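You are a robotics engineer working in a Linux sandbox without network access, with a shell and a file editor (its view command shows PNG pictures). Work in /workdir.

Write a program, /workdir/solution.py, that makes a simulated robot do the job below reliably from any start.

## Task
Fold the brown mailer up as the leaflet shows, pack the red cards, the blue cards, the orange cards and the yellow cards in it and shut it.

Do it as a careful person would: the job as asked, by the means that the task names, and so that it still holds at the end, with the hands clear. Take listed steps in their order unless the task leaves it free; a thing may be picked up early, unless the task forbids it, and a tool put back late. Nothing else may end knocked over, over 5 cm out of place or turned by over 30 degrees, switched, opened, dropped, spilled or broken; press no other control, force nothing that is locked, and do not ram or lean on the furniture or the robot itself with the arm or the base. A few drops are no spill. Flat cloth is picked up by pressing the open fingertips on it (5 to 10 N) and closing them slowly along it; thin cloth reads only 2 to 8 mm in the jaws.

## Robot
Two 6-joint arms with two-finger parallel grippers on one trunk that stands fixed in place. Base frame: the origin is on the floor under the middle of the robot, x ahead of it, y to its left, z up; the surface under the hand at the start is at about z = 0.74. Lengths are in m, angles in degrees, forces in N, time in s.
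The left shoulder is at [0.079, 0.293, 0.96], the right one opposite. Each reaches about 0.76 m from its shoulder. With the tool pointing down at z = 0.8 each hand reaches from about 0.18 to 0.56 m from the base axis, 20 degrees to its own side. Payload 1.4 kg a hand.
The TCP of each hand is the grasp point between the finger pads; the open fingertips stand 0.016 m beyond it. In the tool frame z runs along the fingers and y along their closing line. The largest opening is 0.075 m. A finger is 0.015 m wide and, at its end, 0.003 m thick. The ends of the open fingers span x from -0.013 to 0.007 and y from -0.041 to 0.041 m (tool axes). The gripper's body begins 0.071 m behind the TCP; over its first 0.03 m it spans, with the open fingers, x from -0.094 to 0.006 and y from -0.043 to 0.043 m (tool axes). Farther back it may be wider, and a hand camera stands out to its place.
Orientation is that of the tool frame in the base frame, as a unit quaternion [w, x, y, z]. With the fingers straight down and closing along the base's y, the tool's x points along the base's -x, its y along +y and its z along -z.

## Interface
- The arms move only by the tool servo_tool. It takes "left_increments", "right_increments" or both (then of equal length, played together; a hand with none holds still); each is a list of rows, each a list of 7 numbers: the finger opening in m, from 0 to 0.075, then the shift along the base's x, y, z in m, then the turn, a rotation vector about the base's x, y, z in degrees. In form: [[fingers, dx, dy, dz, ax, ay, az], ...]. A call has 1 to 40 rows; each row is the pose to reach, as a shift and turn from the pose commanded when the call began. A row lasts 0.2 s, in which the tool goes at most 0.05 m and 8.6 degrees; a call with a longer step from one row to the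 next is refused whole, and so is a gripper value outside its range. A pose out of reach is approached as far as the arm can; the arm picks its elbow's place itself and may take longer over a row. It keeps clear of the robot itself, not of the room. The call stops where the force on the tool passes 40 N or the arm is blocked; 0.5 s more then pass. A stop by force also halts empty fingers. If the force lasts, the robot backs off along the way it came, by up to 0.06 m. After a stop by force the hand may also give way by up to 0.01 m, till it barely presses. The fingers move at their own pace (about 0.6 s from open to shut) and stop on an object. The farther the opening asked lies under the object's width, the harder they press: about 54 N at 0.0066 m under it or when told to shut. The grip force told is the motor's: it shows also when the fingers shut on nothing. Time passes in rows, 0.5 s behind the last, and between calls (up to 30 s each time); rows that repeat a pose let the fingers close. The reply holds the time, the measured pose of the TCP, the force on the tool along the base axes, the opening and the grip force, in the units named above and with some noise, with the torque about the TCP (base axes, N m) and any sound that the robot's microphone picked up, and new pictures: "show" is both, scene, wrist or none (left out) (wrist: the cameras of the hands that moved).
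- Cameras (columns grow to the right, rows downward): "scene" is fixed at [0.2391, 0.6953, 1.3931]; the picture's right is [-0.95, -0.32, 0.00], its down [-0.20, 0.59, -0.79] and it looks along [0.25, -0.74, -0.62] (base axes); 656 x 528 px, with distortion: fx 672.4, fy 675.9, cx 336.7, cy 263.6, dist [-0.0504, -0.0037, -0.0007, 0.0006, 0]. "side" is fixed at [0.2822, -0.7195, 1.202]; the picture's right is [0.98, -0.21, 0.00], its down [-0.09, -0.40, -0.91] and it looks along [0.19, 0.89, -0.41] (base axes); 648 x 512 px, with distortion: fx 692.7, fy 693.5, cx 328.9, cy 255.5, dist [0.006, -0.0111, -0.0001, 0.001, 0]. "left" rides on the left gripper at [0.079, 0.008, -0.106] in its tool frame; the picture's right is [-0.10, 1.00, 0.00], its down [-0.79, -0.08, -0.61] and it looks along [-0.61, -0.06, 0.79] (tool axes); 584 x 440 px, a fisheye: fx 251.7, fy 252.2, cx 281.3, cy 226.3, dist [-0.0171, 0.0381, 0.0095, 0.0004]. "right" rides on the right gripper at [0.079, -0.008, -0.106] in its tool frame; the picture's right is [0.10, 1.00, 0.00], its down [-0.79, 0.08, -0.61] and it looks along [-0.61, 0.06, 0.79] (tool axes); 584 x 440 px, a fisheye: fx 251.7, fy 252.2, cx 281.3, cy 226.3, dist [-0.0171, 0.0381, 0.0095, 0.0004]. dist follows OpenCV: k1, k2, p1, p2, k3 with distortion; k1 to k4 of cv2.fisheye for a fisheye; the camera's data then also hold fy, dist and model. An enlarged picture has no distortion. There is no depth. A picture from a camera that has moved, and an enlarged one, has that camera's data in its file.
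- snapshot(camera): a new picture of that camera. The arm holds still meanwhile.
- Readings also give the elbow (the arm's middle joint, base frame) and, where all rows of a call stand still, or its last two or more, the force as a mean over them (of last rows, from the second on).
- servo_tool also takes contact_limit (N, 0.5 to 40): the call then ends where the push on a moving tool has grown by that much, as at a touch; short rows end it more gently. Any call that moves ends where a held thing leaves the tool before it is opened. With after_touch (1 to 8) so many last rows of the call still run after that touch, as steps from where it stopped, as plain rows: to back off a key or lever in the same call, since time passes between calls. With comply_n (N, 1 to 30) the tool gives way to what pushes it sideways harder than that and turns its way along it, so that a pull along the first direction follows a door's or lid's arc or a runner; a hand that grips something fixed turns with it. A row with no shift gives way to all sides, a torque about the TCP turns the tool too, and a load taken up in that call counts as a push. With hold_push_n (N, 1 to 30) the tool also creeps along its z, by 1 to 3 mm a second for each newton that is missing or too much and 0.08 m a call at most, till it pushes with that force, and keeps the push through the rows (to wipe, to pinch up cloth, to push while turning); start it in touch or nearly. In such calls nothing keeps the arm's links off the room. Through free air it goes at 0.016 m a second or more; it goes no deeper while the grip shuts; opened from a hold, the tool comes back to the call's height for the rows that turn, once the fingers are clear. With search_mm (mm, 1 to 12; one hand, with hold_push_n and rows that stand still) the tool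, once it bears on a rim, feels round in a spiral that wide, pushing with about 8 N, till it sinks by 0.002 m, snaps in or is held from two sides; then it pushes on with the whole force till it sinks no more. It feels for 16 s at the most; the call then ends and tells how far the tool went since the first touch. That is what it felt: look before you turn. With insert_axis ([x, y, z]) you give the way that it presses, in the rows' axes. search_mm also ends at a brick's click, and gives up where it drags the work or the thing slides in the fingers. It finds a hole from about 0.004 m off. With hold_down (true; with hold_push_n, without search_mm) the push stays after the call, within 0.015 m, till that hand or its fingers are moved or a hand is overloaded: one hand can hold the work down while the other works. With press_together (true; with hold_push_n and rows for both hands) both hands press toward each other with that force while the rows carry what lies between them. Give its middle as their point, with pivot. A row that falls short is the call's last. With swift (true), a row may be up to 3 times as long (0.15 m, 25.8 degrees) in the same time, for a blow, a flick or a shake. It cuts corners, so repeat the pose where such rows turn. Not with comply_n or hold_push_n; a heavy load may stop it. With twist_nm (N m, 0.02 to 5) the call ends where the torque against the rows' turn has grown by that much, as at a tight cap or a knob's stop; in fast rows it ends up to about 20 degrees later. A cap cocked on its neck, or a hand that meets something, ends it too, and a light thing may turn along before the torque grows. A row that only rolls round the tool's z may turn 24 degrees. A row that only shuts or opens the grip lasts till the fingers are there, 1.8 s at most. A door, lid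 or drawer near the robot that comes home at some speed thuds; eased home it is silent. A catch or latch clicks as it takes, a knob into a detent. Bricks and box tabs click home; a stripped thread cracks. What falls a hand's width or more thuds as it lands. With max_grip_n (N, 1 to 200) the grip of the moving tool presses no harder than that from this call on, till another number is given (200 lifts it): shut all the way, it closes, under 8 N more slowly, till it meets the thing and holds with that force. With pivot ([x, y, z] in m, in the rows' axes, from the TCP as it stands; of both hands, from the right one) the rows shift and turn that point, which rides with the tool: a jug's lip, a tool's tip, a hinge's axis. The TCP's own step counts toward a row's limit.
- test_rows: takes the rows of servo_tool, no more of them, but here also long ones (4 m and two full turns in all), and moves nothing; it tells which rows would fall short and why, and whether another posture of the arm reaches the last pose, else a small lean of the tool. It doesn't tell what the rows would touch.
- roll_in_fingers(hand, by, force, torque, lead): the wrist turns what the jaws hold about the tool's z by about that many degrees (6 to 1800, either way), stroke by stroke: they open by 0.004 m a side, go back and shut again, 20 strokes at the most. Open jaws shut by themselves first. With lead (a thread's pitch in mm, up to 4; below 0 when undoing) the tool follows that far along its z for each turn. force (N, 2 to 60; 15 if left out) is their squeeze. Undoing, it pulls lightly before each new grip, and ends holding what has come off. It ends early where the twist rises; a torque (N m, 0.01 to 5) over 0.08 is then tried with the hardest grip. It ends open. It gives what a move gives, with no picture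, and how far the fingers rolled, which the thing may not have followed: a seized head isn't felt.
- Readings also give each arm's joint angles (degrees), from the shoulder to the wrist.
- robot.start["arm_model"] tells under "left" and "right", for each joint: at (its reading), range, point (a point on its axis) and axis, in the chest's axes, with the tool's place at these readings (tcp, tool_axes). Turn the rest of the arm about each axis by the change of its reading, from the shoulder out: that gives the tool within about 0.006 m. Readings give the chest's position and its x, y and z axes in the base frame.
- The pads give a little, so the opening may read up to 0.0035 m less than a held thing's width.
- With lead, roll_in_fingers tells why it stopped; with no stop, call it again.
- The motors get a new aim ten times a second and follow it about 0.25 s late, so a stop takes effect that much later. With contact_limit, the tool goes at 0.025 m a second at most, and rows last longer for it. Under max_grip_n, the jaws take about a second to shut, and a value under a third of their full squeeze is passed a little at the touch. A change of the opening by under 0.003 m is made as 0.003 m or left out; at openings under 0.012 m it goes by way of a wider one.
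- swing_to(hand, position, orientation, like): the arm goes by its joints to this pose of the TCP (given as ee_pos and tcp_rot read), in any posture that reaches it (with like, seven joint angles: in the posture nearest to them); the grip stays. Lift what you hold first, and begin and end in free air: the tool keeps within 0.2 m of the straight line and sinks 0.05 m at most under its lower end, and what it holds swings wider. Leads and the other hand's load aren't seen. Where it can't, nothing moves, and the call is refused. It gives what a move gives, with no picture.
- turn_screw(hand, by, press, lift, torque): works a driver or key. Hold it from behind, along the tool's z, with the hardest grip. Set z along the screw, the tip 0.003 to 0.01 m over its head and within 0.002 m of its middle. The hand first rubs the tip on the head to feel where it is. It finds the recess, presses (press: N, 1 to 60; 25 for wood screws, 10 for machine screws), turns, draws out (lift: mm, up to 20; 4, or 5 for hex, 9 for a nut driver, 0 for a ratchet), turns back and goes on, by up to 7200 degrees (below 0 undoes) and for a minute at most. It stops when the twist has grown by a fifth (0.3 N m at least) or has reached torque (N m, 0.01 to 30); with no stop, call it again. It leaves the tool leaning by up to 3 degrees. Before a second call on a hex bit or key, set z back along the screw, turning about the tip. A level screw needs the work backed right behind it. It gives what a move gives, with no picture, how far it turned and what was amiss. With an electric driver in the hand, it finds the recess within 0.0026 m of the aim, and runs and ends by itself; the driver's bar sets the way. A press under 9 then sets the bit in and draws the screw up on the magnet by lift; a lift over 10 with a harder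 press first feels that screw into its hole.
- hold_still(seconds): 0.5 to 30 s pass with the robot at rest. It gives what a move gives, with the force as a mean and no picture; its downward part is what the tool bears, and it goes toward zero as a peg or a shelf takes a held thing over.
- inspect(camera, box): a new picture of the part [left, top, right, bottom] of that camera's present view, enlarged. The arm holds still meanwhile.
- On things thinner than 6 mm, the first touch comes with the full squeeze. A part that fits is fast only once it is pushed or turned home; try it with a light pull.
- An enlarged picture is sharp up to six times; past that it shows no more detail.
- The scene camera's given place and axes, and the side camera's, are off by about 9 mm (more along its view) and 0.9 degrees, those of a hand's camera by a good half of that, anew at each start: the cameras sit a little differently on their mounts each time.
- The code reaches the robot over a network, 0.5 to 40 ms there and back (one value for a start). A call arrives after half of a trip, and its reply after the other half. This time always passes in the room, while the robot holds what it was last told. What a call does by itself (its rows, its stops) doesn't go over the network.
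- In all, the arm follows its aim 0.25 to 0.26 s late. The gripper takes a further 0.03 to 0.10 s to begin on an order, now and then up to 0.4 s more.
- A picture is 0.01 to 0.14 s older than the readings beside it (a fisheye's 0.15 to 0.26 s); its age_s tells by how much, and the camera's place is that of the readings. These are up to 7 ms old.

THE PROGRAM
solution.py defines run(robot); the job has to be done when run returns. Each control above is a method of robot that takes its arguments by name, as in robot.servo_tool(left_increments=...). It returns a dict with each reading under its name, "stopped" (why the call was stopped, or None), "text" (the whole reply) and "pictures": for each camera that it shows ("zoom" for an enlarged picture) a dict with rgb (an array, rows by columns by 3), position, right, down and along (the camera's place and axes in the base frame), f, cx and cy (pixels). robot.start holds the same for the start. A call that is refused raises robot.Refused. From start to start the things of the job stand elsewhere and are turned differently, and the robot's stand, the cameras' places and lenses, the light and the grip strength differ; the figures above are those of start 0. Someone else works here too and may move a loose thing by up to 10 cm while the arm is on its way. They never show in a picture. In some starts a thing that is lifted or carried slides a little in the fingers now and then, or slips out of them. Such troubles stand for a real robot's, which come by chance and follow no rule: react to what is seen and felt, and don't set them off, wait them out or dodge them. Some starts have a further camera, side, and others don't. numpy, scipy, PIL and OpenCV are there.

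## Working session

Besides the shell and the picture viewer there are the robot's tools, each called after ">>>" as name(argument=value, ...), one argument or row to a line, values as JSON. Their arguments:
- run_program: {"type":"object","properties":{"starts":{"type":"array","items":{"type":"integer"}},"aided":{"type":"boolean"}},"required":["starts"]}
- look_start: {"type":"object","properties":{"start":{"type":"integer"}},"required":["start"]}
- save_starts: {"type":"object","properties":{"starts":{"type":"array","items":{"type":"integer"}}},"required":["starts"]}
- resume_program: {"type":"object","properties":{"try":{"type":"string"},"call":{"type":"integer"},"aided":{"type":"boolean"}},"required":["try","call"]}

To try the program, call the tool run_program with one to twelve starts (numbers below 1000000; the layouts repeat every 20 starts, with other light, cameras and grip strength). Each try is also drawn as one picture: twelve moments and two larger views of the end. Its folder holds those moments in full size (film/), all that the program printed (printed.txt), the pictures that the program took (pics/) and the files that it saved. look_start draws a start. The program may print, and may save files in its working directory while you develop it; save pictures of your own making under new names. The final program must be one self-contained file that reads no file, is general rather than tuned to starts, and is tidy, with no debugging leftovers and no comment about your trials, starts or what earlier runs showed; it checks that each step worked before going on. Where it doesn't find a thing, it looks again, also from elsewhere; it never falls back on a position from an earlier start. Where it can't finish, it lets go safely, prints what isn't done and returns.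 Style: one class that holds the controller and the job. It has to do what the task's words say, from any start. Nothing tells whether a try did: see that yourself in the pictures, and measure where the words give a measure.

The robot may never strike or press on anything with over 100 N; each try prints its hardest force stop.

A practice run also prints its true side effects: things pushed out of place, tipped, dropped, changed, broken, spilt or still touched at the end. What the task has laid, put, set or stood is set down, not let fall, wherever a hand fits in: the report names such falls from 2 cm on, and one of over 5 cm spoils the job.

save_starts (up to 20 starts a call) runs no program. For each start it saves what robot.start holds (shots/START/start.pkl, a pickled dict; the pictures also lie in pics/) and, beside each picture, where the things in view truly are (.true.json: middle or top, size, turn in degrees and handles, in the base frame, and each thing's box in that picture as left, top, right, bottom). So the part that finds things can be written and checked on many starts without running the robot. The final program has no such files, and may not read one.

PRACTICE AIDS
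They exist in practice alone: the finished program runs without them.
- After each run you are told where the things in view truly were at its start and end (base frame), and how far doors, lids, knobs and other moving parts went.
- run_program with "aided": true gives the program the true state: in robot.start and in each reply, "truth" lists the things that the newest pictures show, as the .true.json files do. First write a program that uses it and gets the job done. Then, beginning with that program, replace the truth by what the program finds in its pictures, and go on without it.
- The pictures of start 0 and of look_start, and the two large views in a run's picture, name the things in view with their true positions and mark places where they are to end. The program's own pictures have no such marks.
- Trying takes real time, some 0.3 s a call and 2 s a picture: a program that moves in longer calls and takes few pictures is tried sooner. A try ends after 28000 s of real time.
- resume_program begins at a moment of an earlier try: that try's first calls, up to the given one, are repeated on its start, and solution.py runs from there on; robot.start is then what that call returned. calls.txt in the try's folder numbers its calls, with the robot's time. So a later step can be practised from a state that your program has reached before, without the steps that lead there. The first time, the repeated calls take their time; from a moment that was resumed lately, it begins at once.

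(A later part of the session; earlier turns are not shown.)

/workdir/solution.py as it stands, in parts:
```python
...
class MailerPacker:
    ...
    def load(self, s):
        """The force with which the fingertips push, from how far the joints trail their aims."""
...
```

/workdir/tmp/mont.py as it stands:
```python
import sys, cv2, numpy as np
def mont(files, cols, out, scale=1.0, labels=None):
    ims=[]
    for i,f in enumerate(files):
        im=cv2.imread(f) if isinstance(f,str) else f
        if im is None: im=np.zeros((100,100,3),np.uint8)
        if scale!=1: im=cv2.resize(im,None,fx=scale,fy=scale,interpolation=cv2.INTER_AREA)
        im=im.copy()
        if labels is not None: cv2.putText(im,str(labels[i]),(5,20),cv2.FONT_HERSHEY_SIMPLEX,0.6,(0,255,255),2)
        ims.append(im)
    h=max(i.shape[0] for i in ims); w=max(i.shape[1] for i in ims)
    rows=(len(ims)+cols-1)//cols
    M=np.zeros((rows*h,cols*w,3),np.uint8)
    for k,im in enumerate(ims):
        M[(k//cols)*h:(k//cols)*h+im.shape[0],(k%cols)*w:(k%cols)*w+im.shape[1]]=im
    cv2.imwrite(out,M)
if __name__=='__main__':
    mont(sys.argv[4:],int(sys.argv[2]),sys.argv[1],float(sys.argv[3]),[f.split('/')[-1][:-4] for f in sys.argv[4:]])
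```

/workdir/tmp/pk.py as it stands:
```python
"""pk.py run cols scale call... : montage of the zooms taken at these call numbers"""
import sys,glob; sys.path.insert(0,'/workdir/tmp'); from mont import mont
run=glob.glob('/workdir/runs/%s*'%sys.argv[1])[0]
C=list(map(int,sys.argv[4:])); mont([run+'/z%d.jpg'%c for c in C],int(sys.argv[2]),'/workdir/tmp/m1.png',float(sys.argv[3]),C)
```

>>> resume_program(
  try="070_start14",
  call=306,
  aided=true,
)

```text
start 14: the program ran to its end; ended at 861 s after 61 calls; force stops 0; side effects: mailer left side is still touched; mailer left roll is still touched; picture: runs/071_start14/film.png
truly, at the start (base frame, m): brown mailer middle [0.387, -0.012, 0.741], turned -91.0 degrees; red cards middle [0.493, 0.213, 0.749], turned 0.0 degrees; brown mailer inside top [0.391, -0.012, 0.743], turned -91.0 degrees; blue cards middle [0.595, -0.2, 0.749], turned 2.0 degrees; orange cards middle [0.585, 0.191, 0.749], turned 10.0 degrees; yellow cards middle [0.673, -0.243, 0.749], turned -17.0 degrees; pink ticket roll middle [0.288, -0.433, 0.755], turned -65.0 degrees; pink ticket roll middle [0.36, -0.432, 0.755], turned -15.0 degrees; pink ticket roll middle [0.422, -0.388, 0.755], turned 10.0 degrees; pink ticket roll middle [0.284, -0.36, 0.755], turned -90.0 degrees; pink ticket roll middle [0.356, -0.358, 0.755], turned -40.0 degrees; peg stand middle [0.547, -0.39, 0.767], turned -90.0 degrees; brown mailer right inner wall middle [0.384, -0.198, 0.741], turned to 0.0 degrees (shut 90.0, open 0.0); brown mailer left inner wall middle [0.391, 0.175, 0.741], turned to 0.0 degrees (shut 90.0, open 0.0); brown mailer right wall top middle [0.385, -0.167, 0.741], turned to 0.0 degrees (shut 90.0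, open 0.0); brown mailer left wall top middle [0.39, 0.143, 0.741], turned to 0.0 degrees (shut 90.0, open 0.0)
truly, at the end (base frame, m): brown mailer middle [0.401, 0.013, 0.742], turned -113.0 degrees; red cards middle [0.493, 0.213, 0.749], turned 0.0 degrees; brown mailer inside top [0.405, 0.012, 0.743], turned -113.0 degrees; blue cards middle [0.595, -0.2, 0.749], turned 2.0 degrees; orange cards middle [0.585, 0.191, 0.749], turned 10.0 degrees; yellow cards middle [0.673, -0.243, 0.749], turned -17.0 degrees; brown mailer left wall top middle [0.436, 0.096, 0.799], turned to 92.6 degrees (shut 90.0, open 0.0); brown mailer left lid wing middle [0.433, 0.089, 0.776], turned to 89.3 degrees (shut 90.0, open 0.0); brown mailer left outer wall middle [0.438, 0.099, 0.771], turned to 89.5 degrees (shut 90.0, open 0.0); brown mailer left inner wall middle [0.435, 0.093, 0.771], turned to 86.7 degrees (shut 90.0, open 0.0); brown mailer left back ear middle [0.468, 0.083, 0.769], turned to 89.6 degrees (shut 90.0, open 0.0); brown mailer left front ear middle [0.403, 0.11, 0.77], turned to 89.6 degrees (shut 90.0, open 0.0); brown mailer lid middle [0.402, 0.013, 0.798], turned to 90.6 degrees (shut 90.0, open 0.0); brown mailer back wall middle [0.46, -0.012, 0.771], turned to 91.1 degrees (shut 90.0, open 0.0); brown mailer tuck flap middle [0.345, 0.037, 0.77], turned to 89.0 degrees (shut 90.0, open 0.0); brown mailer front wall middle [0.342, 0.038, 0.77], turned to 89.3 degrees (shut 90.0, open 0.0)
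truly, parts that move: brown mailer right inner wall turns from 90 (shut) to 0 (open) degrees: 0 at the start, 0 to 110.7 on the way, 97.1 at the end; brown mailer left inner wall turns from 90 (shut) to 0 (open) degrees: 0 at the start, 0 to 108.2 on the way, 86.7 at the end; brown mailer right wall top turns from 90 (shut) to 0 (open) degrees: 0 at the start, 0 to 86.9 on the way, 82.1 at the end; brown mailer left wall top turns from 90 (shut) to 0 (open) degrees: 0 at the start, -0.1 to 95.9 on the way, 92.6 at the end; brown mailer left outer wall turns from 90 (shut) to 0 (open) degrees: 0.1 at the start, -0 to 89.9 on the way, 89.5 at the end; brown mailer right outer wall turns from 90 (shut) to 0 (open) degrees: 0 at the start, 0 to 90 on the way, 89.6 at the end; brown mailer left front ear turns from 90 (shut) to 0 (open) degrees: 84.4 at the start, 84 to 89.6 on the way, 89.6 at the end; brown mailer right front ear turns from 90 (shut) to 0 (open) degrees: 84 at the start, 84 to 89.6 on the way, 89.6 at the end
#315 t726 raised: beL 90 feL 90 flap 85 front 89 iL 86 lid 20 oL 90 tL 94 wL 89 wR 103 off [-4.8  4.9  0. ] -1.4 tilt 0
#319 t731 locate: beL 90 feL 90 flap 85 iL 87 lid -1 oL 90 tL 93 tR 82 wL 89 wR 103 off [-4.6  5.9  0. ] -0.9 tilt 0
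    (front unseen)     (back unseen) #330 t739 locate: back 91 beL 90 feL 90 flap 85 iL 87 lid -1 oL 90 tL 93 wL 89 wR 103 off [-0.3 -0.   0. ] -0.2 tilt 0
    (front unseen) #335 t744 bent: beL 90 feL 90 flap 77 iL 87 lid 81 oL 90 tL 93 tR 82 wL 89 wR 103 off [0.3 0.  0. ] 0.2 tilt 0
#339 t778 locate: back 91 beL 90 feL 90 front 90 iL 87 lid 35 oL 90 tL 93 wL 89 wR 103 off [ 0.  -0.1  0. ] 0.1 tilt 0
    (flap unseen) == checkpoint bent call 341
[-28.1  -0.4  97.5] [-28.2   5.3 105.3] [ 2.3 -1.1 -0.6] []
#345 t785 bent in: beL 90 feL 90 flap 112 front 90 iL 87 lid 62 oL 90 tL 93 wL 89 wR 103 off [0. 0. 0.] 0.0 tilt 0
[-31.2  -0.7  76.9] [-36.2   5.3  80.7] [ 3.4 -0.4 -2.9] []
#348 t787 entered: beL 90 feL 90 flap 115 front 90 iL 87 lid 76 oL 90 tL 93 wL 89 wR 103 off [0. 0. 0.] 0.0 tilt 0
== checkpoint entered call 348
[-49.   -2.8  77. ] [-49.9   5.3  86.7] [-1.5 -1.1 -0.3] []
#351 t789 let go: beL 90 feL 90 flap 99 front 90 iL 87 lid 78 oL 90 tL 93 wL 89 wR 103 off [0. 0. 0.] 0.0 tilt 0
[-49.3  -3.6  62. ] [-53.2   5.3  65.4] [-0.6  0.9 -5.8] []
#354 t791 press 5: beL 90 feL 90 flap 89 front 89 iL 87 lid 91 oL 90 tL 93 wL 89 wR 103 off [0. 0. 0.] 0.0 tilt 0
[-48.9  -4.9  60.8] [-53.2   5.3  65.4] [-0.6  1.  -9.8] []
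#357 t792 press 9: beL 90 feL 90 flap 89 front 89 iL 87 lid 91 oL 90 tL 93 wL 89 wR 103 off [0. 0. 0.] 0.0 tilt 0
[-49.8  -6.2  59.2] [-53.2   5.3  65.4] [ -0.3   0.9 -14.7] []
#360 t794 press 14: beL 90 feL 90 flap 89 front 89 iL 87 lid 91 oL 90 tL 93 wL 89 wR 103 off [0. 0. 0.] 0.0 tilt 0
#364 t830 shut: back 91 beL 90 feL 90 flap 89 front 89 iL 87 lid 91 oL 90 tL 93 wL 89 off [-0.  0.  0.] -0.0 tilt 0
#367 t861 later: back 91 beL 90 feL 90 flap 89 front 89 iL 87 lid 91 oL 90 tL 93 wL 89 off [-0.1 -0.1  0. ] 0.2 tilt 0
```

```bash
cd /workdir; python3 tmp/pk.py 071 4 0.55 334 335 344 345 347 348 366 367
```

```text
(no output)
```

View /workdir/tmp/m1.png

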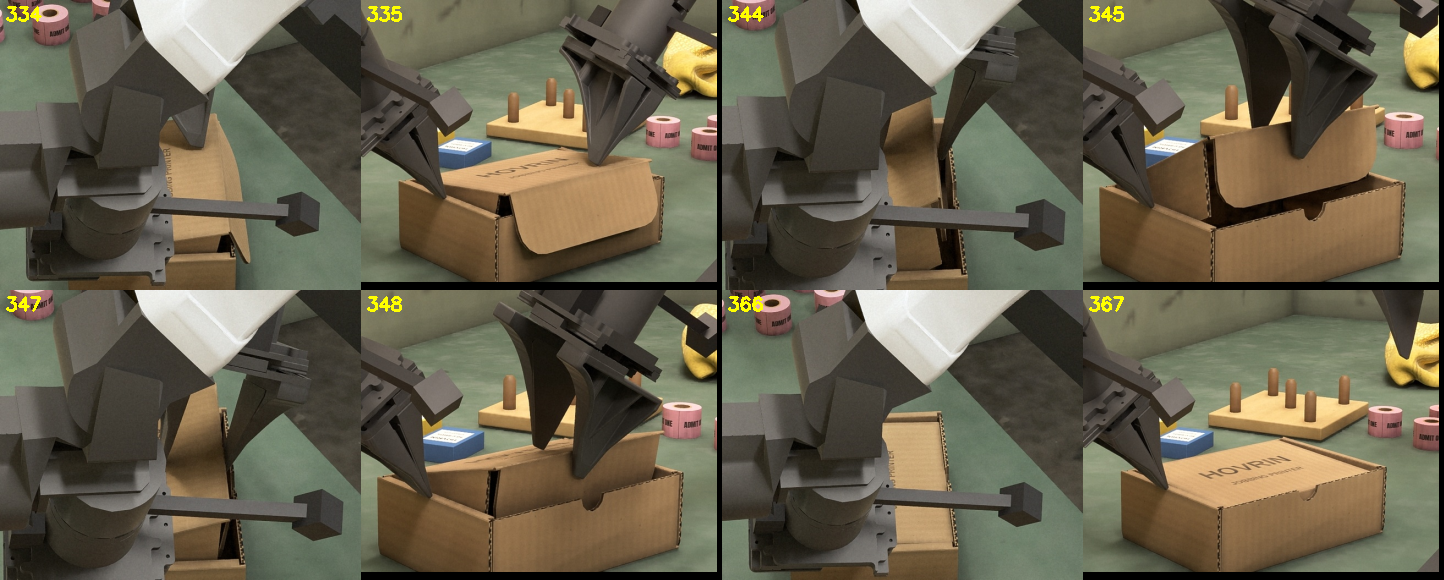

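```bash
cd /workdir/dev; wc -l *.py; cat base.py; cat model.py
```

```text
   21 a1.py
   32 a2.py
   29 a3.py
   12 a4.py
   21 a5.py
   33 a6.py
   10 a7.py
  117 base.py
   52 cal.py
   27 e1.py
   19 e2.py
   43 e3.py
   20 e4.py
   40 e5.py
   39 e6.py
   25 e7.py
   14 e8.py
   52 mock.py
  109 mock2.py
   94 model.py
  809 total
import numpy as np, cv2, pickle, time
from scipy.spatial.transform import Rotation as Ro
np.set_printoptions(precision=4,suppress=True,linewidth=160)
def unit(v):
    v=np.asarray(v,float); return v/np.linalg.norm(v)
def rot(v):
    return cv2.Rodrigues(np.asarray(v,float))[0]
def rvec(R):
    return Ro.from_matrix(R).as_rotvec()
def pose(R,p):
    T=np.eye(4); T[:3,:3]=R; T[:3,3]=p; return T
def inv(T):
    return pose(T[:3,:3].T,-T[:3,:3].T@T[:3,3])
def about(axis,point,ang):
    R=rot(np.asarray(axis,float)*ang); point=np.asarray(point,float); return pose(R,point-R@point)
def app(T,P):
    return np.asarray(P,float)@T[:3,:3].T+T[:3,3]
def frame(z,x):
    z=unit(z); x=np.asarray(x,float); x=unit(x-z*(x@z)); return np.stack([x,np.cross(z,x),z],1)
def read_pose(r,h):
    q=r[h+'_tcp_rot']; return pose(Ro.from_quat([q[1],q[2],q[3],q[0]]).as_matrix(),r[h+'_ee_pos'])
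J=[0,1,3,4,5,6]
class Kin:
    def __init__(s,start,h):
        m=start['arm_model'][h]; C=pose(np.array(start['chest axes']).T,start['chest position'])
        s.at=np.radians(np.array(m['at'])[J]); s.lim=np.radians(np.array(m['range'])[J])
        s.pt=app(C,np.array(m['point'])[J]); s.ax=np.array([unit(a) for a in np.array(m['axis'])[J]])@C[:3,:3].T
        s.T0=C@pose(Ro.from_matrix(np.array(m['tool_axes']).T).as_matrix(),m['tcp'])
    def chain(s,q):
        T=np.eye(4); P=[];A=[];Ts=[]
        for i in range(6):
            P.append(app(T,s.pt[i])); A.append(T[:3,:3]@s.ax[i])
            T=T@about(s.ax[i],s.pt[i],q[i]-s.at[i]); Ts.append(T)
        return T@s.T0,np.array(P),np.array(A),Ts
    def fk(s,q): return s.chain(q)[0]
    def jac(s,q):
        T,P,A,_=s.chain(q); return T,np.vstack([np.cross(A,T[:3,3]-P).T,A.T])
    def ik(s,T,q):
        q=np.array(q,float)
        for it in range(60):
            F,Jm=s.jac(q); e=np.r_[T[:3,3]-F[:3,3],rvec(T[:3,:3]@F[:3,:3].T)]
            if np.abs(e).max()<1e-5: break
            d=np.linalg.solve(Jm.T@Jm+1e-5*np.eye(6),Jm.T@e); d*=min(1,0.4/np.abs(d).max()); q+=d
        return q,np.abs(e).max()<1e-3
    def margin(s,q): return np.degrees(np.minimum(q-s.lim[:,0],s.lim[:,1]-q))
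def joints(r,h): return np.radians(np.array(r[h+'_joint angles'])[J])
def cam_pose(p): return pose(Ro.from_matrix(np.stack([p['right'],p['down'],p['along']],1)).as_matrix(),p['position'])
def project(p,Pc):
    Pc=np.asarray(Pc,float); x,y,z=Pc[...,0],Pc[...,1],Pc[...,2]
    mod=p.get('model'); d=p.get('dist')
    if mod=='fisheye':
        r=np.hypot(x,y)+1e-12; t=np.arctan2(r,z); t2=t*t
        k=t*(1+t2*(d[0]+t2*(d[1]+t2*(d[2]+t2*d[3]))))/r; a,b=x*k,y*k
    else:
        z=np.maximum(z,1e-4); a,b=x/z,y/z
        if mod is not None:
            r2=np.minimum(a*a+b*b,1.5); k=1+r2*(d[0]+r2*(d[1]+r2*d[4]))
            a,b=a*k+2*d[2]*a*b+d[3]*(r2+2*a*a),b*k+d[2]*(r2+2*b*b)+2*d[3]*a*b
    return np.stack([p['cx']+p['f']*a,p['cy']+p.get('fy',p['f'])*b],-1)
def rays(p,uv):
    uv=np.asarray(uv,float); a=(uv[...,0]-p['cx'])/p['f']; b=(uv[...,1]-p['cy'])/p.get('fy',p['f'])
    mod=p.get('model'); d=p.get('dist')
    if mod=='fisheye':
        r=np.hypot(a,b)+1e-12; t=r.copy()
        for _ in range(12):
            t2=t*t; t=t-(t*(1+t2*(d[0]+t2*(d[1]+t2*(d[2]+t2*d[3]))))-r)/(1+t2*(3*d[0]+t2*(5*d[1]+t2*(7*d[2]+9*t2*d[3]))))
        return np.stack([a/r*np.sin(t),b/r*np.sin(t),np.cos(t)],-1)
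    x,y=a,b
    if mod is not None:
        for _ in range(6):
            r2=x*x+y*y; k=1+r2*(d[0]+r2*(d[1]+r2*d[4]))
            x,y=(a-2*d[2]*x*y-d[3]*(r2+2*x*x))/k,(b-d[2]*(r2+2*y*y)-2*d[3]*x*y)/k
    v=np.stack([x,y,np.ones_like(x)],-1); return v/np.linalg.norm(v,axis=-1,keepdims=True)
HANDS=('left','right')
class Ctl:
    def __init__(s,robot):
        s.robot=robot; s.r=robot.start
        s.kin={h:Kin(robot.start,h) for h in HANDS} if 'arm_model' in robot.start else None
        s.cmd={h:read_pose(s.r,h) for h in HANDS}; s.grip={h:s.r[h+'_grip_width'] for h in HANDS}; s.log=[]
    def T(s,h): return read_pose(s.r,h)
    def q(s,h): return joints(s.r,h)
    def rows(s,h,way,grip,step,turn):
        out=[]; A=s.cmd[h]
        for B in way:
            dv=rvec(B[:3,:3]@A[:3,:3].T); dp=B[:3,3]-A[:3,3]
            n=max(1,int(np.ceil(max(np.linalg.norm(dp)/step,np.degrees(np.linalg.norm(dv))/turn)-1e-6)))
            for i in range(1,n+1): out.append(pose(rot(dv*i/n)@A[:3,:3],A[:3,3]+dp*i/n))
            A=B
        return out
    def play(s,paths,grip=None,**kw):
        n=max(len(p) for p in paths.values()); grip=grip or {}
        for k in range(0,n,40):
            args={}
            for h,p in paths.items():
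                p=(p+[p[-1]]*(n-len(p)))[k:k+40]; C=s.cmd[h]; g=grip.get(h,s.grip[h]); s.grip[h]=g
                args[h+'_increments']=[[g]+list(map(float,T[:3,3]-C[:3,3]))+list(map(float,np.degrees(rvec(T[:3,:3]@C[:3,:3].T)))) for T in p]
                s.cmd[h]=p[-1]
            s.r=s.robot.servo_tool(**args,**kw)
            odd=[l for l in s.r['text'].split('\n') if not l.startswith(('t:','left_','right_','chest','left joints allow','right joints allow'))]
            if odd: print('NOTE',odd)
            if s.r['stopped'] or any('short' in l for l in odd):
                for h in paths: s.cmd[h]=s.T(h)
                return False
        return True
    def move(s,h,way,grip=None,step=0.03,turn=7,rest=0,**kw):
        if isinstance(way,np.ndarray): way=[way]
        p=s.rows(h,way,grip,step,turn); p+= [p[-1]]*rest
        return s.play({h:p},None if grip is None else {h:grip},**kw)
    def snap(s,cam,tag=None):
        r=s.robot.snapshot(camera=cam); p=r['pictures'][cam]
        s.log.append(dict(cam=cam,tag=tag,pic=p,r={k:v for k,v in s.r.items() if k not in('pictures','text')},truth=r.get('truth'),cmd=dict(s.cmd))); return p
    def save(s):
        pickle.dump(dict(start=s.robot.start,log=s.log),open('log.pkl','wb'))
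    def mailer_truth(s,r=None):
        for t in (r or s.robot.start)['truth']:
            if t['name']=='brown mailer':
                return pose(rot([0,0,np.radians(t['yaw']+90)]),[t['centre'][0],t['centre'][1],0.7415])
TH=0.0015
def _mirror(P): return [(u,-v) for u,v in P]
def make_panels():
    P={}
    def add(name,parent,axis,point,poly): P[name]=dict(parent=parent,axis=axis and np.array(axis,float),point=point and np.array(point,float)/1000,poly=np.array(poly,float)/1000)
    add('base',None,None,None,[(-64,-93.3),(64,-93.3),(64,93.3),(-64,93.3)])
    notch=[(-121.7+11*np.cos(a),11*np.sin(a)) for a in np.radians(np.linspace(90,-90,7))]
    add('front','base',(0,1,0),(-64,0,0),[(-64,-90),(-64,90),(-121.7,90)]+notch+[(-121.7,-90)])
    add('back','base',(0,-1,0),(64,0,0),[(64,-90),(122.3,-90),(122.3,90),(64,90)])
    add('lid','back',(0,-1,0),(122.3,0,0),[(122.3,-82),(246.6,-82),(246.6,82),(122.3,82)])
    arc=[(278+20*np.cos(a),57+20*np.sin(a)) for a in np.radians(np.linspace(0,90,5))]
    add('flap','lid',(0,-1,0),(246.6,0,0),[(246.6,-77)]+_mirror(arc)[::-1]+arc+[(246.6,77)])
    for n,s in (('L',1),('R',-1)):
        m=(lambda p:p) if s>0 else (lambda p:_mirror(p)[::-1])
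        ear=[(67.3,90),(120,90),(117,126),(104,148.7),(71,148.7),(67.3,145)]
        add('bear'+n,'back',(s,0,0),(0,s*90,0),m(ear))
        add('fear'+n,'front',(s,0,0),(0,s*90,0),m([(-u,v) for u,v in ear][::-1]))
        add('outer'+n,'base',(s,0,0),(0,s*93.3,0),m([(-65.5,93.3),(65.5,93.3),(65.5,151.3),(-65.5,151.3)]))
        add('top'+n,'outer'+n,(s,0,0),(0,s*151.3,0),m([(-61.5,151.3),(61.5,151.3),(61.2,158.1),(-61.2,158.1)]))
        tab=[(46,213.2),(43.5,216.6),(24,216.6),(21.5,213.2)]
        add('inner'+n,'top'+n,(s,0,0),(0,s*158.1,0),m([(-61.2,158.1),(61.2,158.1),(58.5,213.2)]+tab+[(-u,v) for u,v in tab][::-1]+[(-58.5,213.2)]))
        add('wing'+n,'lid',(s,0,0),(0,s*82,0),m([(124,82),(240,82),(224,130),(177,130),(160,122.3),(143,111),(131,98)]))
    return P
PANELS=make_panels()
SLOTS=[np.array([(a*20.5,b*83.7),(a*47,b*83.7),(a*47,b*88.3),(a*20.5,b*88.3)])/1000 for a in (1,-1) for b in (1,-1)]
def panel_poses(ang):
    T={}
    for n,p in PANELS.items():
        T[n]=np.eye(4) if p['parent'] is None else T[p['parent']]@about(p['axis'],p['point'],np.radians(ang.get(n,0)))
    return T
def inside(poly,pts):
    x,y=pts[:,0,None],pts[:,1,None]; a=poly; b=np.roll(poly,-1,0)
    c=((a[:,1]>y)!=(b[:,1]>y))&(x<(b[:,0]-a[:,0])*(y-a[:,1])/(b[:,1]-a[:,1]+1e-12)+a[:,0])
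    return c.sum(1)%2==1
def flat_mask(pts):
    m=np.zeros(len(pts),bool)
    for p in PANELS.values(): m|=inside(p['poly'],pts)
    for s in SLOTS: m&=~inside(s,pts)
    return m
def flat_edges(step=0.004):
    P=[];N=[];ID=[]
    for k,poly in [(n,p['poly']) for n,p in PANELS.items()]+[('slot%d'%i,s) for i,s in enumerate(SLOTS)]:
        for j,(a,b) in enumerate(zip(poly,np.roll(poly,-1,0))):
            L=np.linalg.norm(b-a); n=max(1,int(L/step)); t=(np.arange(n)+0.5)/n; pts=a+t[:,None]*(b-a); nn=np.array([b[1]-a[1],a[0]-b[0]])/L
            for s in (1,-1):
                ok=(np.abs(pts[:,1])<0.214)&flat_mask(pts-s*nn*0.001)&~flat_mask(pts+s*nn*0.001)&~flat_mask(pts+s*nn*0.004)
                P+=list(pts[ok]);N+=[s*nn]*ok.sum();ID+=[(k,j)]*ok.sum()
    return np.c_[P,np.full(len(P),TH)],np.c_[N,np.zeros(len(N))],ID
FLAT=flat_edges()
def sample(img,uv):
    sh=uv.shape[:-1]; m=uv.reshape(-1,1,2).astype(np.float32)
    out=[cv2.remap(img,m[i:i+30000,:,0],m[i:i+30000,:,1],cv2.INTER_LINEAR,borderMode=cv2.BORDER_CONSTANT,borderValue=0) for i in range(0,len(m),30000)]
    return np.concatenate(out).reshape(sh+img.shape[2:])
def cardness(rgb):
    f=cv2.GaussianBlur(rgb.astype(np.float32),(0,0),0.7); R,G,B=f[...,0],f[...,1],f[...,2]
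    a=(R-G)/(R+G+8); b=(G-B)/(G+B+8)
    return (a>0.045)&(a<0.19)&(b>0.06)&(b<0.33)&(R>45)
def coarse_flat(p,C,z=0.743,guess=None):
    S=0.004; xs=np.arange(0.0,0.9,S); ys=np.arange(-0.55,0.55,S)
    X,Y=np.meshgrid(xs,ys,indexing='ij'); Pc=app(inv(C),np.stack([X,Y,np.full_like(X,z)],-1)); uv=project(p,Pc)
    f=p['rgb'].astype(np.float32); green=(f[...,1]>f[...,0]*1.02)&(f[...,1]>f[...,2]*0.95)&(f[...,1]>30)
    m=sample(cardness(p['rgb']).astype(np.float32)-green.astype(np.float32),uv)*(Pc[...,2]>0.01)
    best=None; n=85; g=np.arange(-n,n+1)*S; GX,GY=np.meshgrid(g,g,indexing='ij')
    base=flat_mask(np.c_[GX.ravel(),GY.ravel()]).reshape(GX.shape).astype(np.uint8)
    t0=(2*base.astype(np.float32)-1)*(cv2.distanceTransform(1-base,cv2.DIST_L2,3)<7)*np.where(cv2.distanceTransform(base,cv2.DIST_L2,3)<7,1,0.4)
    mp=cv2.copyMakeBorder(m,n,n,n,n,cv2.BORDER_CONSTANT,value=0)
    for yaw in np.arange(-45,46,3) if guess is None else guess+np.arange(-12,13,2):
        t=cv2.warpAffine(t0.astype(np.float32),cv2.getRotationMatrix2D((n,n),float(yaw),1),t0.shape)
        s=cv2.matchTemplate(mp,t,cv2.TM_CCORR); i,j=np.unravel_index(s.argmax(),s.shape)
        if best is None or s[i,j]>best[0]: best=(s[i,j],pose(rot([0,0,np.radians(yaw)]),[xs[i],ys[j],z-TH]))
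    return best
def fit_flat(p,X,reach=(20,14,10,7,5,4,3,3),dbg=None):
    P,N,ID=FLAT; f=cv2.GaussianBlur(p['rgb'].astype(np.float32),(0,0),0.8); R=f[...,0]; card=cardness(p['rgb']).astype(np.float32)
    h,w=R.shape
    for rc in reach:
        Pc=app(X,P); uv=project(p,Pc); tv=project(p,app(X,P+np.cross(N,[0,0,1])*1e-4))-uv; nv=project(p,app(X,P+N*1e-4))-uv
        n=np.c_[tv[:,1],-tv[:,0]]; n/=np.linalg.norm(n,axis=1,keepdims=True)+1e-12; n*=np.sign((n*nv).sum(1))[:,None]
        s=np.arange(-rc-4,rc+4.01,0.5); L=uv[:,None]+s[None,:,None]*n[:,None]
        v=sample(R,L); cd=sample(card,L)
        g=(v[:,6:-10]-v[:,10:-6])/(v[:,2:-14]+10)*(cd[:,2:-14]>0.5)*(v[:,12:-4]<0.85*v[:,2:-14]); ss=s[8:-8]
        k=(np.minimum(g,0.25)*(g>=np.roll(g,1,1))*(g>=np.roll(g,-1,1))*(1-0.4*np.abs(ss)/rc)).argmax(1); i=np.arange(len(k)); k=np.clip(k,1,len(ss)-2)
        a,b,c=g[i,k-1],g[i,k],g[i,k+1]; d=ss[k]+0.5*np.clip(0.5*(a-c)/(a-2*b+c-1e-9),-1,1)
        ok=(b>0.1)&(Pc[:,2]>0)&(uv[:,0]>5)&(uv[:,0]<w-5)&(uv[:,1]>5)&(uv[:,1]<h-5)
        if p.get('model')=='fisheye': ok&=np.hypot(uv[:,0]-p['cx'],uv[:,1]-p['cy'])<285
        if ok.sum()<30: return X,0,None
        tgt=uv+n*d[:,None]
        for it in range(4):
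            Pc=app(X,P[ok]); u0=project(p,Pc); r=((tgt[ok]-u0)*n[ok]).sum(1)
            Jm=np.stack([((project(p,Pc+(np.cross(e[3:],Pc)+e[:3])*1e-5)-u0)*n[ok]).sum(1)/1e-5 for e in np.eye(6)],1)
            sg=max(0.5,rc/5); W=1/(1+(r/sg)**2)**(1 if rc>5 else 2)
            H=Jm.T@(Jm*W[:,None]); dx=np.linalg.solve(H+np.diag([1e4]*3+[1e3]*3),Jm.T@(W*r)); X=pose(rot(dx[3:]),dx[:3])@X
    good=np.abs(r)<0.8
    if dbg is not None: dbg.update(uv=uv,ok=ok,r=r,tgt=tgt,n=n,scale=np.abs((n*nv).sum(1))/1e-4)
    return X,int(good.sum()),H
```

```bash
cd /workdir/dev; cat cal.py; cat a3.py; ls ../runs | head -20; ls ../shots/14 ../shots/14/pics
```

```text
from scipy.optimize import least_squares
def grav(k,q):
    T,P,A,Ts=k.chain(q)
    com=np.array([P[1],(P[1]+P[2])/2,(P[2]+P[3])/2,(P[3]+P[4])/2,(P[4]+P[5])/2,app(T,[-0.035,0,-0.10])]); m=np.array([0.2,1.47,0.98,0.47,0.40,0.75])*9.81
    out=np.zeros(6)
    for i in range(6):
        d=((com[i:]-P[i])*m[i:,None]).sum(0); out[i]=A[i][1]*d[0]-A[i][0]*d[1]
    return out
def se(x): return pose(rot(x[3:]),x[:3])
SAG=np.radians([0,0.04,0.14,0.5,0.5,0.5])
TIP=np.array([-0.003,0,0.016])
class Ctl2(Ctl):
    def setup(s,cal): s.cal=cal
    def true_q(s,h,q): return q+s.cal[h][:6]+(SAG+s.cal[h][6:12])*grav(s.kin[h],q)
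    def true(s,h):
        q,_=s.kin[h].ik(s.T(h),s.q(h)); return s.kin[h].fk(s.true_q(h,q))
    def to_cmd(s,h,way):
        k=s.kin[h]; q=s.q(h); out=[]
        for T in way:
            q,ok=k.ik(T,q); m=k.margin(q)
            qr=q-(s.true_q(h,q)-q); out.append(k.fk(qr))
        return out
    def go(s,h,way,**kw):
        if isinstance(way,np.ndarray): way=[way]
        return s.move(h,s.to_cmd(h,way),**kw)
    def tool(s,tip,z,x,pt=TIP):
        R=frame(z,x); return s.M@pose(R,np.array(tip)/1000-R@pt)
    def tip(s,h,pt=TIP): return app(inv(s.M)@s.true(h),pt)*1000
    def st(s,h,tag=''):
        print(tag,h[0],'tip',s.tip(h).round(1),'lag',((s.cmd[h][:3,3]-s.T(h)[:3,3])*1000).round(1),'F',s.r.get(h+'_mean force',s.r[h+'_wrist_force']),'t',s.r['t'])
    def truth(s,cams=('scene',),tag=''):
        A={}
        for c in cams:
            s.snap(c,tag)
            for t in s.log[-1]['truth'] or []:
                if 'now' in t: A[t['name'][13:]]=t['now']
                if t['name']=='brown mailer': A['pose']=(t['centre'],t['yaw'],t['tilt'])
        print(tag,'TRUTH',{k:v for k,v in A.items() if k=='pose' or abs(v)>0.5}); return A
    def zoom(s,cam,uvw,half,tag=''):
        p=s.robot.start['pictures'][cam] if cam in s.robot.start['pictures'] else s.snap(cam)
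        P=app(inv(cam_pose(p))@s.M,np.array(uvw)/1000); u=project(p,P); r=half/1000*p['f']/P[2]; h,w=p['rgb'].shape[:2]
        r=s.robot.inspect(camera=cam,box=[int(max(0,u[0]-r)),int(max(0,u[1]-r*0.8)),int(min(w,u[0]+r)),int(min(h,u[1]+r*0.8))])
        A={t['name'][13:]:t['now'] for t in r.get('truth',[]) if 'now' in t and abs(t['now'])>0.5}
        for t in r.get('truth',[]):
            if t['name']=='brown mailer': A['pose']=(t['centre'],t['yaw'],t['tilt'])
        print(tag,'Z',A); return A
def sd(a): return np.sin(np.radians(a))
def cd(a): return np.cos(np.radians(a))
def tipzoom(c,h,pt,half=45):
    p=c.robot.start['pictures'][h]; m=inv(read_pose(c.robot.start,h))@cam_pose(p); u=project(p,app(inv(m),pt))
    r=c.robot.inspect(camera=h,box=[int(u[0]-half),int(u[1]-half*0.75),int(u[0]+half),int(u[1]+half*0.75)])
    return {t['name'][13:]:t['now'] for t in r.get('truth',[]) if 'now' in t and abs(t['now'])>0.25}
exec(open('/workdir/dev/base.py').read()); exec(open('/workdir/dev/cal.py').read())
res=pickle.load(open('/workdir/tmp/a1.pkl','rb')); out={}
for s in res:
    D=pickle.load(open(f'/workdir/runs/004_start{s}/log.pkl','rb'))
    E={h:[e for e in res[s] if e['cam']==h] for h in HANDS}; K={h:Kin(D['start'],h) for h in HANDS}
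    for h in HANDS:
        qp=None
        for e in E[h]:
            e['q']=joints(e['r'],h); e['T']=read_pose(e['r'],h); e['q'],_=K[h].ik(e['T'],e['q']); e['g']=grav(K[h],e['q']); e['mount']=inv(e['T'])@e['C']
            e['dir']=np.zeros(6) if qp is None else np.tanh((e['q']-qp)/0.02); qp=e['q']
        E[h]=[e for e in E[h] if e['n']>170]
    def resid(x,full=False):
        out=[];M=E['left'][0]['M']@se([x[0],x[1],0,0,0,x[2]])
        for a,h in enumerate(HANDS):
            y=x[3+a*24:27+a*24]
            for e in E[h]:
                q=e['q']+y[:6]+(SAG+y[6:12])*e['g']+y[18:24]*e['dir']
                T=K[h].fk(q); C=T@e['mount']@se(y[12:18]); Ct=M@inv(e['X']); tip=inv(e['mount'])[:3,3]
                out.append(np.r_[(app(C,tip)-app(Ct,tip))*1000,np.degrees(rvec(C[:3,:3]@Ct[:3,:3].T))*3])
        if full: return np.array(out),M
        pr=np.r_[x[:3]/[0.0005,0.0005,0.005],np.concatenate([x[3+a*24:27+a*24]/np.r_[[0.05]*6,[0.001,0.002,0.003,0.005,0.005,0.005],[0.006]*3,[0.015]*3,[0.02]*6] for a in range(2)])]
        return np.r_[np.ravel(out),pr]
    x=least_squares(resid,np.zeros(51),loss='soft_l1',x_scale=0.01).x; o,M=resid(x,True)
    print(s,'rms',o.std(0).round(2))
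    for a in range(2):
        y=x[3+a*24:27+a*24]; print('   off',np.degrees(y[:6]).round(2),'c',np.degrees(y[6:12]+SAG).round(2),'mount',(y[12:15]*1000).round(1),np.degrees(y[15:18]).round(2),'dir',np.degrees(y[18:]).round(2))
    out[s]=dict(M=M,left=x[3:27],right=x[27:51],start={k:v for k,v in D['start'].items()})
pickle.dump(out,open('/workdir/dev/cal.pkl','wb'))
print(E['left'][0]['mount'],E['right'][0]['mount'])
002_start0
003_start0
004_start14
004_start2
004_start5
005_start14
006_start14
007_start14
008_start14
009_start14
010_start14
011_start14
012_start14
013_start14
014_start14
015_start0
016_start14
017_start14
018_start14
019_start14
../shots/14:
pics
start.pkl

../shots/14/pics:
000_left.json
000_left.png
000_left.true.json
000_right.json
000_right.png
000_right.true.json
000_scene.json
000_scene.png
000_scene.true.json
000_side.json
000_side.png
000_side.true.json
```

```bash
cd /workdir; cat dev/a1.py; tail -32 runs/004_start14/solution.py | head -60; cat shots/14/pics/000_left.json; python3 - <<'E'
import pickle,numpy as np
np.set_printoptions(precision=2,suppress=True,linewidth=170)
K=pickle.load(open('/workdir/dev/cal.pkl','rb'))
for s in K:
    for h in ('left','right'):
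        y=K[s][h]; print(s,h,'off',np.degrees(y[:6]),'sag',np.degrees(y[6:12]),'mount',y[12:15]*1000,np.degrees(y[15:18]),'dir',np.degrees(y[18:]))
E
python3 - <<'E'
import sys; sys.path.insert(0,'/workdir/tmp')
from mont import mont
mont(['/workdir/shots/%d/pics/000_%s.png'%(n,c) for n in (14,3) for c in ('scene','side','left','right')],4,'/workdir/tmp/m1.png',0.7,[14,14,14,14,3,3,3,3])
E
```

```text
exec(open('/workdir/dev/base.py').read()); exec(open('/workdir/dev/model.py').read())
import sys,collections; sys.path.insert(0,'/workdir/tmp'); from mont import mont
res={}; edge=collections.defaultdict(list)
for s in (14,5,2):
    D=pickle.load(open(f'/workdir/runs/004_start{s}/log.pkl','rb')); t=D['start']['truth'][0]
    M=pose(rot([0,0,np.radians(t['yaw']+90)]),[t['centre'][0],t['centre'][1],0.7415]); ims=[]; res[s]=[]
    for e in D['log']:
        p=e['pic']; C=cam_pose(p); sc,M0=coarse_flat(p,C,guess=t['yaw']+90); d={}
        X,n,H=fit_flat(p,inv(C)@M0,dbg=d); Ct=M@inv(X)
        im=p['rgb'][...,::-1].copy()
        if n:
            for u in d['uv']: cv2.circle(im,tuple(np.int32(np.round(np.clip(u,-1e4,1e4)))),1,(0,0,255),-1)
            if n>150:
                for i,r in zip(np.nonzero(d['ok'])[0],d['r']):
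                    if abs(r)<2.5 and d['scale'][i]>700: edge[FLAT[2][i]].append(r/d['scale'][i]*1000)
        ims.append(im)
        if s==14: print(e['cam'],int(sc),n,(Ct[:3,3]-C[:3,3])*1000,np.degrees(rvec(Ct[:3,:3]@C[:3,:3].T)))
        res[s].append(dict(cam=e['cam'],X=X,n=n,H=H,C=C,r=e['r'],M=M,cmd=e['cmd']))
    if s==14: mont(ims[:9],3,'/workdir/tmp/m1.png',0.9)
pickle.dump(res,open('/workdir/tmp/a1.pkl','wb'))
print(' '.join(f'{k[0]}.{k[1]}:{np.median(v):.2f}' for k,v in sorted(edge.items())))
        pickle.dump(dict(start=s.robot.start,log=s.log),open('log.pkl','wb'))
    def mailer_truth(s,r=None):
        for t in (r or s.robot.start)['truth']:
            if t['name']=='brown mailer':
                return pose(rot([0,0,np.radians(t['yaw']+90)]),[t['centre'][0],t['centre'][1],0.7415])
def run(robot):
    c=Ctl(robot); M=c.mailer_truth(); rng=np.random.default_rng(1)
    home={h:pose(frame([0,0,-1],[-1,0,0]),[0.30,sg*0.42,0.97]) for h,sg in zip(HANDS,(1,-1))}
    c.play({h:c.rows(h,[home[h]],None,0.03,7) for h in HANDS},{'left':0,'right':0})
    for h,sg in zip(HANDS,(1,-1)):
        k=c.kin[h]; n=0
        while n<22:
            p=app(M,[rng.uniform(-0.08,0.12),sg*rng.uniform(-0.08,0.15),rng.uniform(0.06,0.16)])
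            tilt=rng.uniform(0,45); az=rng.uniform(0,2*np.pi); yaw=rng.uniform(-120,120)
            R=rot(np.radians(tilt)*np.array([np.cos(az),np.sin(az),0]))@rot([0,0,np.radians(yaw)])@frame([0,0,-1],[-1,0,0])
            T=pose(R,p); ok=True; q=c.q(h)
            path=c.rows(h,[T],None,0.03,7)
            for W in path:
                q,g=k.ik(W,q); ok&=g and k.margin(q).min()>4
                cam=app(W,[0.1,0,-0.11]); ok&=cam[0]>0.18 and cam[2]>0.80 and app(W,[-0.094,0,-0.07])[2]>0.78
                if not ok: break
            if not ok or len(path)>38: continue
            C=c.cmd[h]
            t=robot.test_rows(**{h+'_increments':[[0]+list(map(float,W[:3,3]-C[:3,3]))+list(map(float,np.degrees(rvec(W[:3,:3]@C[:3,:3].T)))) for W in path]})
            if 'fall short' in t['text']: print(t['text']); continue
            c.move(h,T,rest=2); c.snap(h); n+=1
            E=inv(T)@c.T(h); F=inv(k.fk(c.q(h)))@c.T(h)
            print(h,n,np.degrees(c.q(h)),'err',(c.T(h)[:3,3]-p)*1000,np.degrees(rvec(E[:3,:3])),'fk',F[:3,3]*1000,np.degrees(rvec(F[:3,:3])),c.r[h+'_wrist_force'])
        up=c.cmd[h].copy(); up[2,3]=0.93
        c.move(h,[up,home[h]],rest=2)
    c.snap('scene'); c.snap('side')
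    c.save()
{"position": [0.1848, 0.4633, 1.1198], "right": [0.099, 0.9951, 0.0112], "down": [0.7865, -0.0851, 0.6117], "along": [0.6097, -0.0518, -0.791], "f": 251.7, "cx": 281.3, "cy": 226.3, "fy": 252.2, "dist": [-0.0171, 0.0381, 0.0095, 0.0004], "model": "fisheye", "age_s": 0.213}14 left off [-0.58 -0.26 -0.26  2.14  0.04  0.62] sag [ 0.   -0.01  0.08 -0.06 -0.02 -0.01] mount [ 3.74 -3.63  7.76] [-0.29  0.13 -0.16] dir [-0.08 -0.06 -0.03 -0.04  0.1  -0.04]
14 right off [ 0.07 -1.02  0.17  1.39  0.87  2.27] sag [ 0.    0.04  0.01 -0.03 -0.08 -0.  ] mount [-0.96  1.96 -6.14] [-0.12 -0.16  0.15] dir [-0.09 -0.05  0.03  0.04 -0.07  0.04]
5 left off [ 0.13 -0.04 -0.54 -0.74  0.46 -0.33] sag [-0.   -0.03  0.1  -0.05 -0.02 -0.03] mount [ 4.09 -2.74  6.66] [-0.38  0.08 -0.08] dir [-0.15  0.07 -0.02 -0.02 -0.01 -0.06]
5 right off [-0.69  0.16 -0.56  0.85 -0.76 -0.52] sag [ 0.   -0.03 -0.07  0.06 -0.12  0.  ] mount [-3.01  1.17 -5.96] [-0.15 -0.23 -0.1 ] dir [-0.12  0.    0.01  0.04 -0.06 -0.03]
2 left off [ 0.09 -0.04 -0.62  0.11  0.06 -2.4 ] sag [ 0.   -0.03  0.01 -0.03  0.13 -0.01] mount [-2.33  0.87 -2.28] [ 0.14 -0.08  0.29] dir [-0.17  0.02  0.04  0.   -0.06 -0.07]
2 right off [-1.    0.22 -1.    0.99 -2.26 -1.46] sag [-0.   -0.01  0.   -0.02  0.02  0.01] mount [ 2.51  0.68 -8.83] [-0.    0.02 -0.28] dir [-0.14 -0.04  0.   -0.01 -0.07  0.  ]
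```

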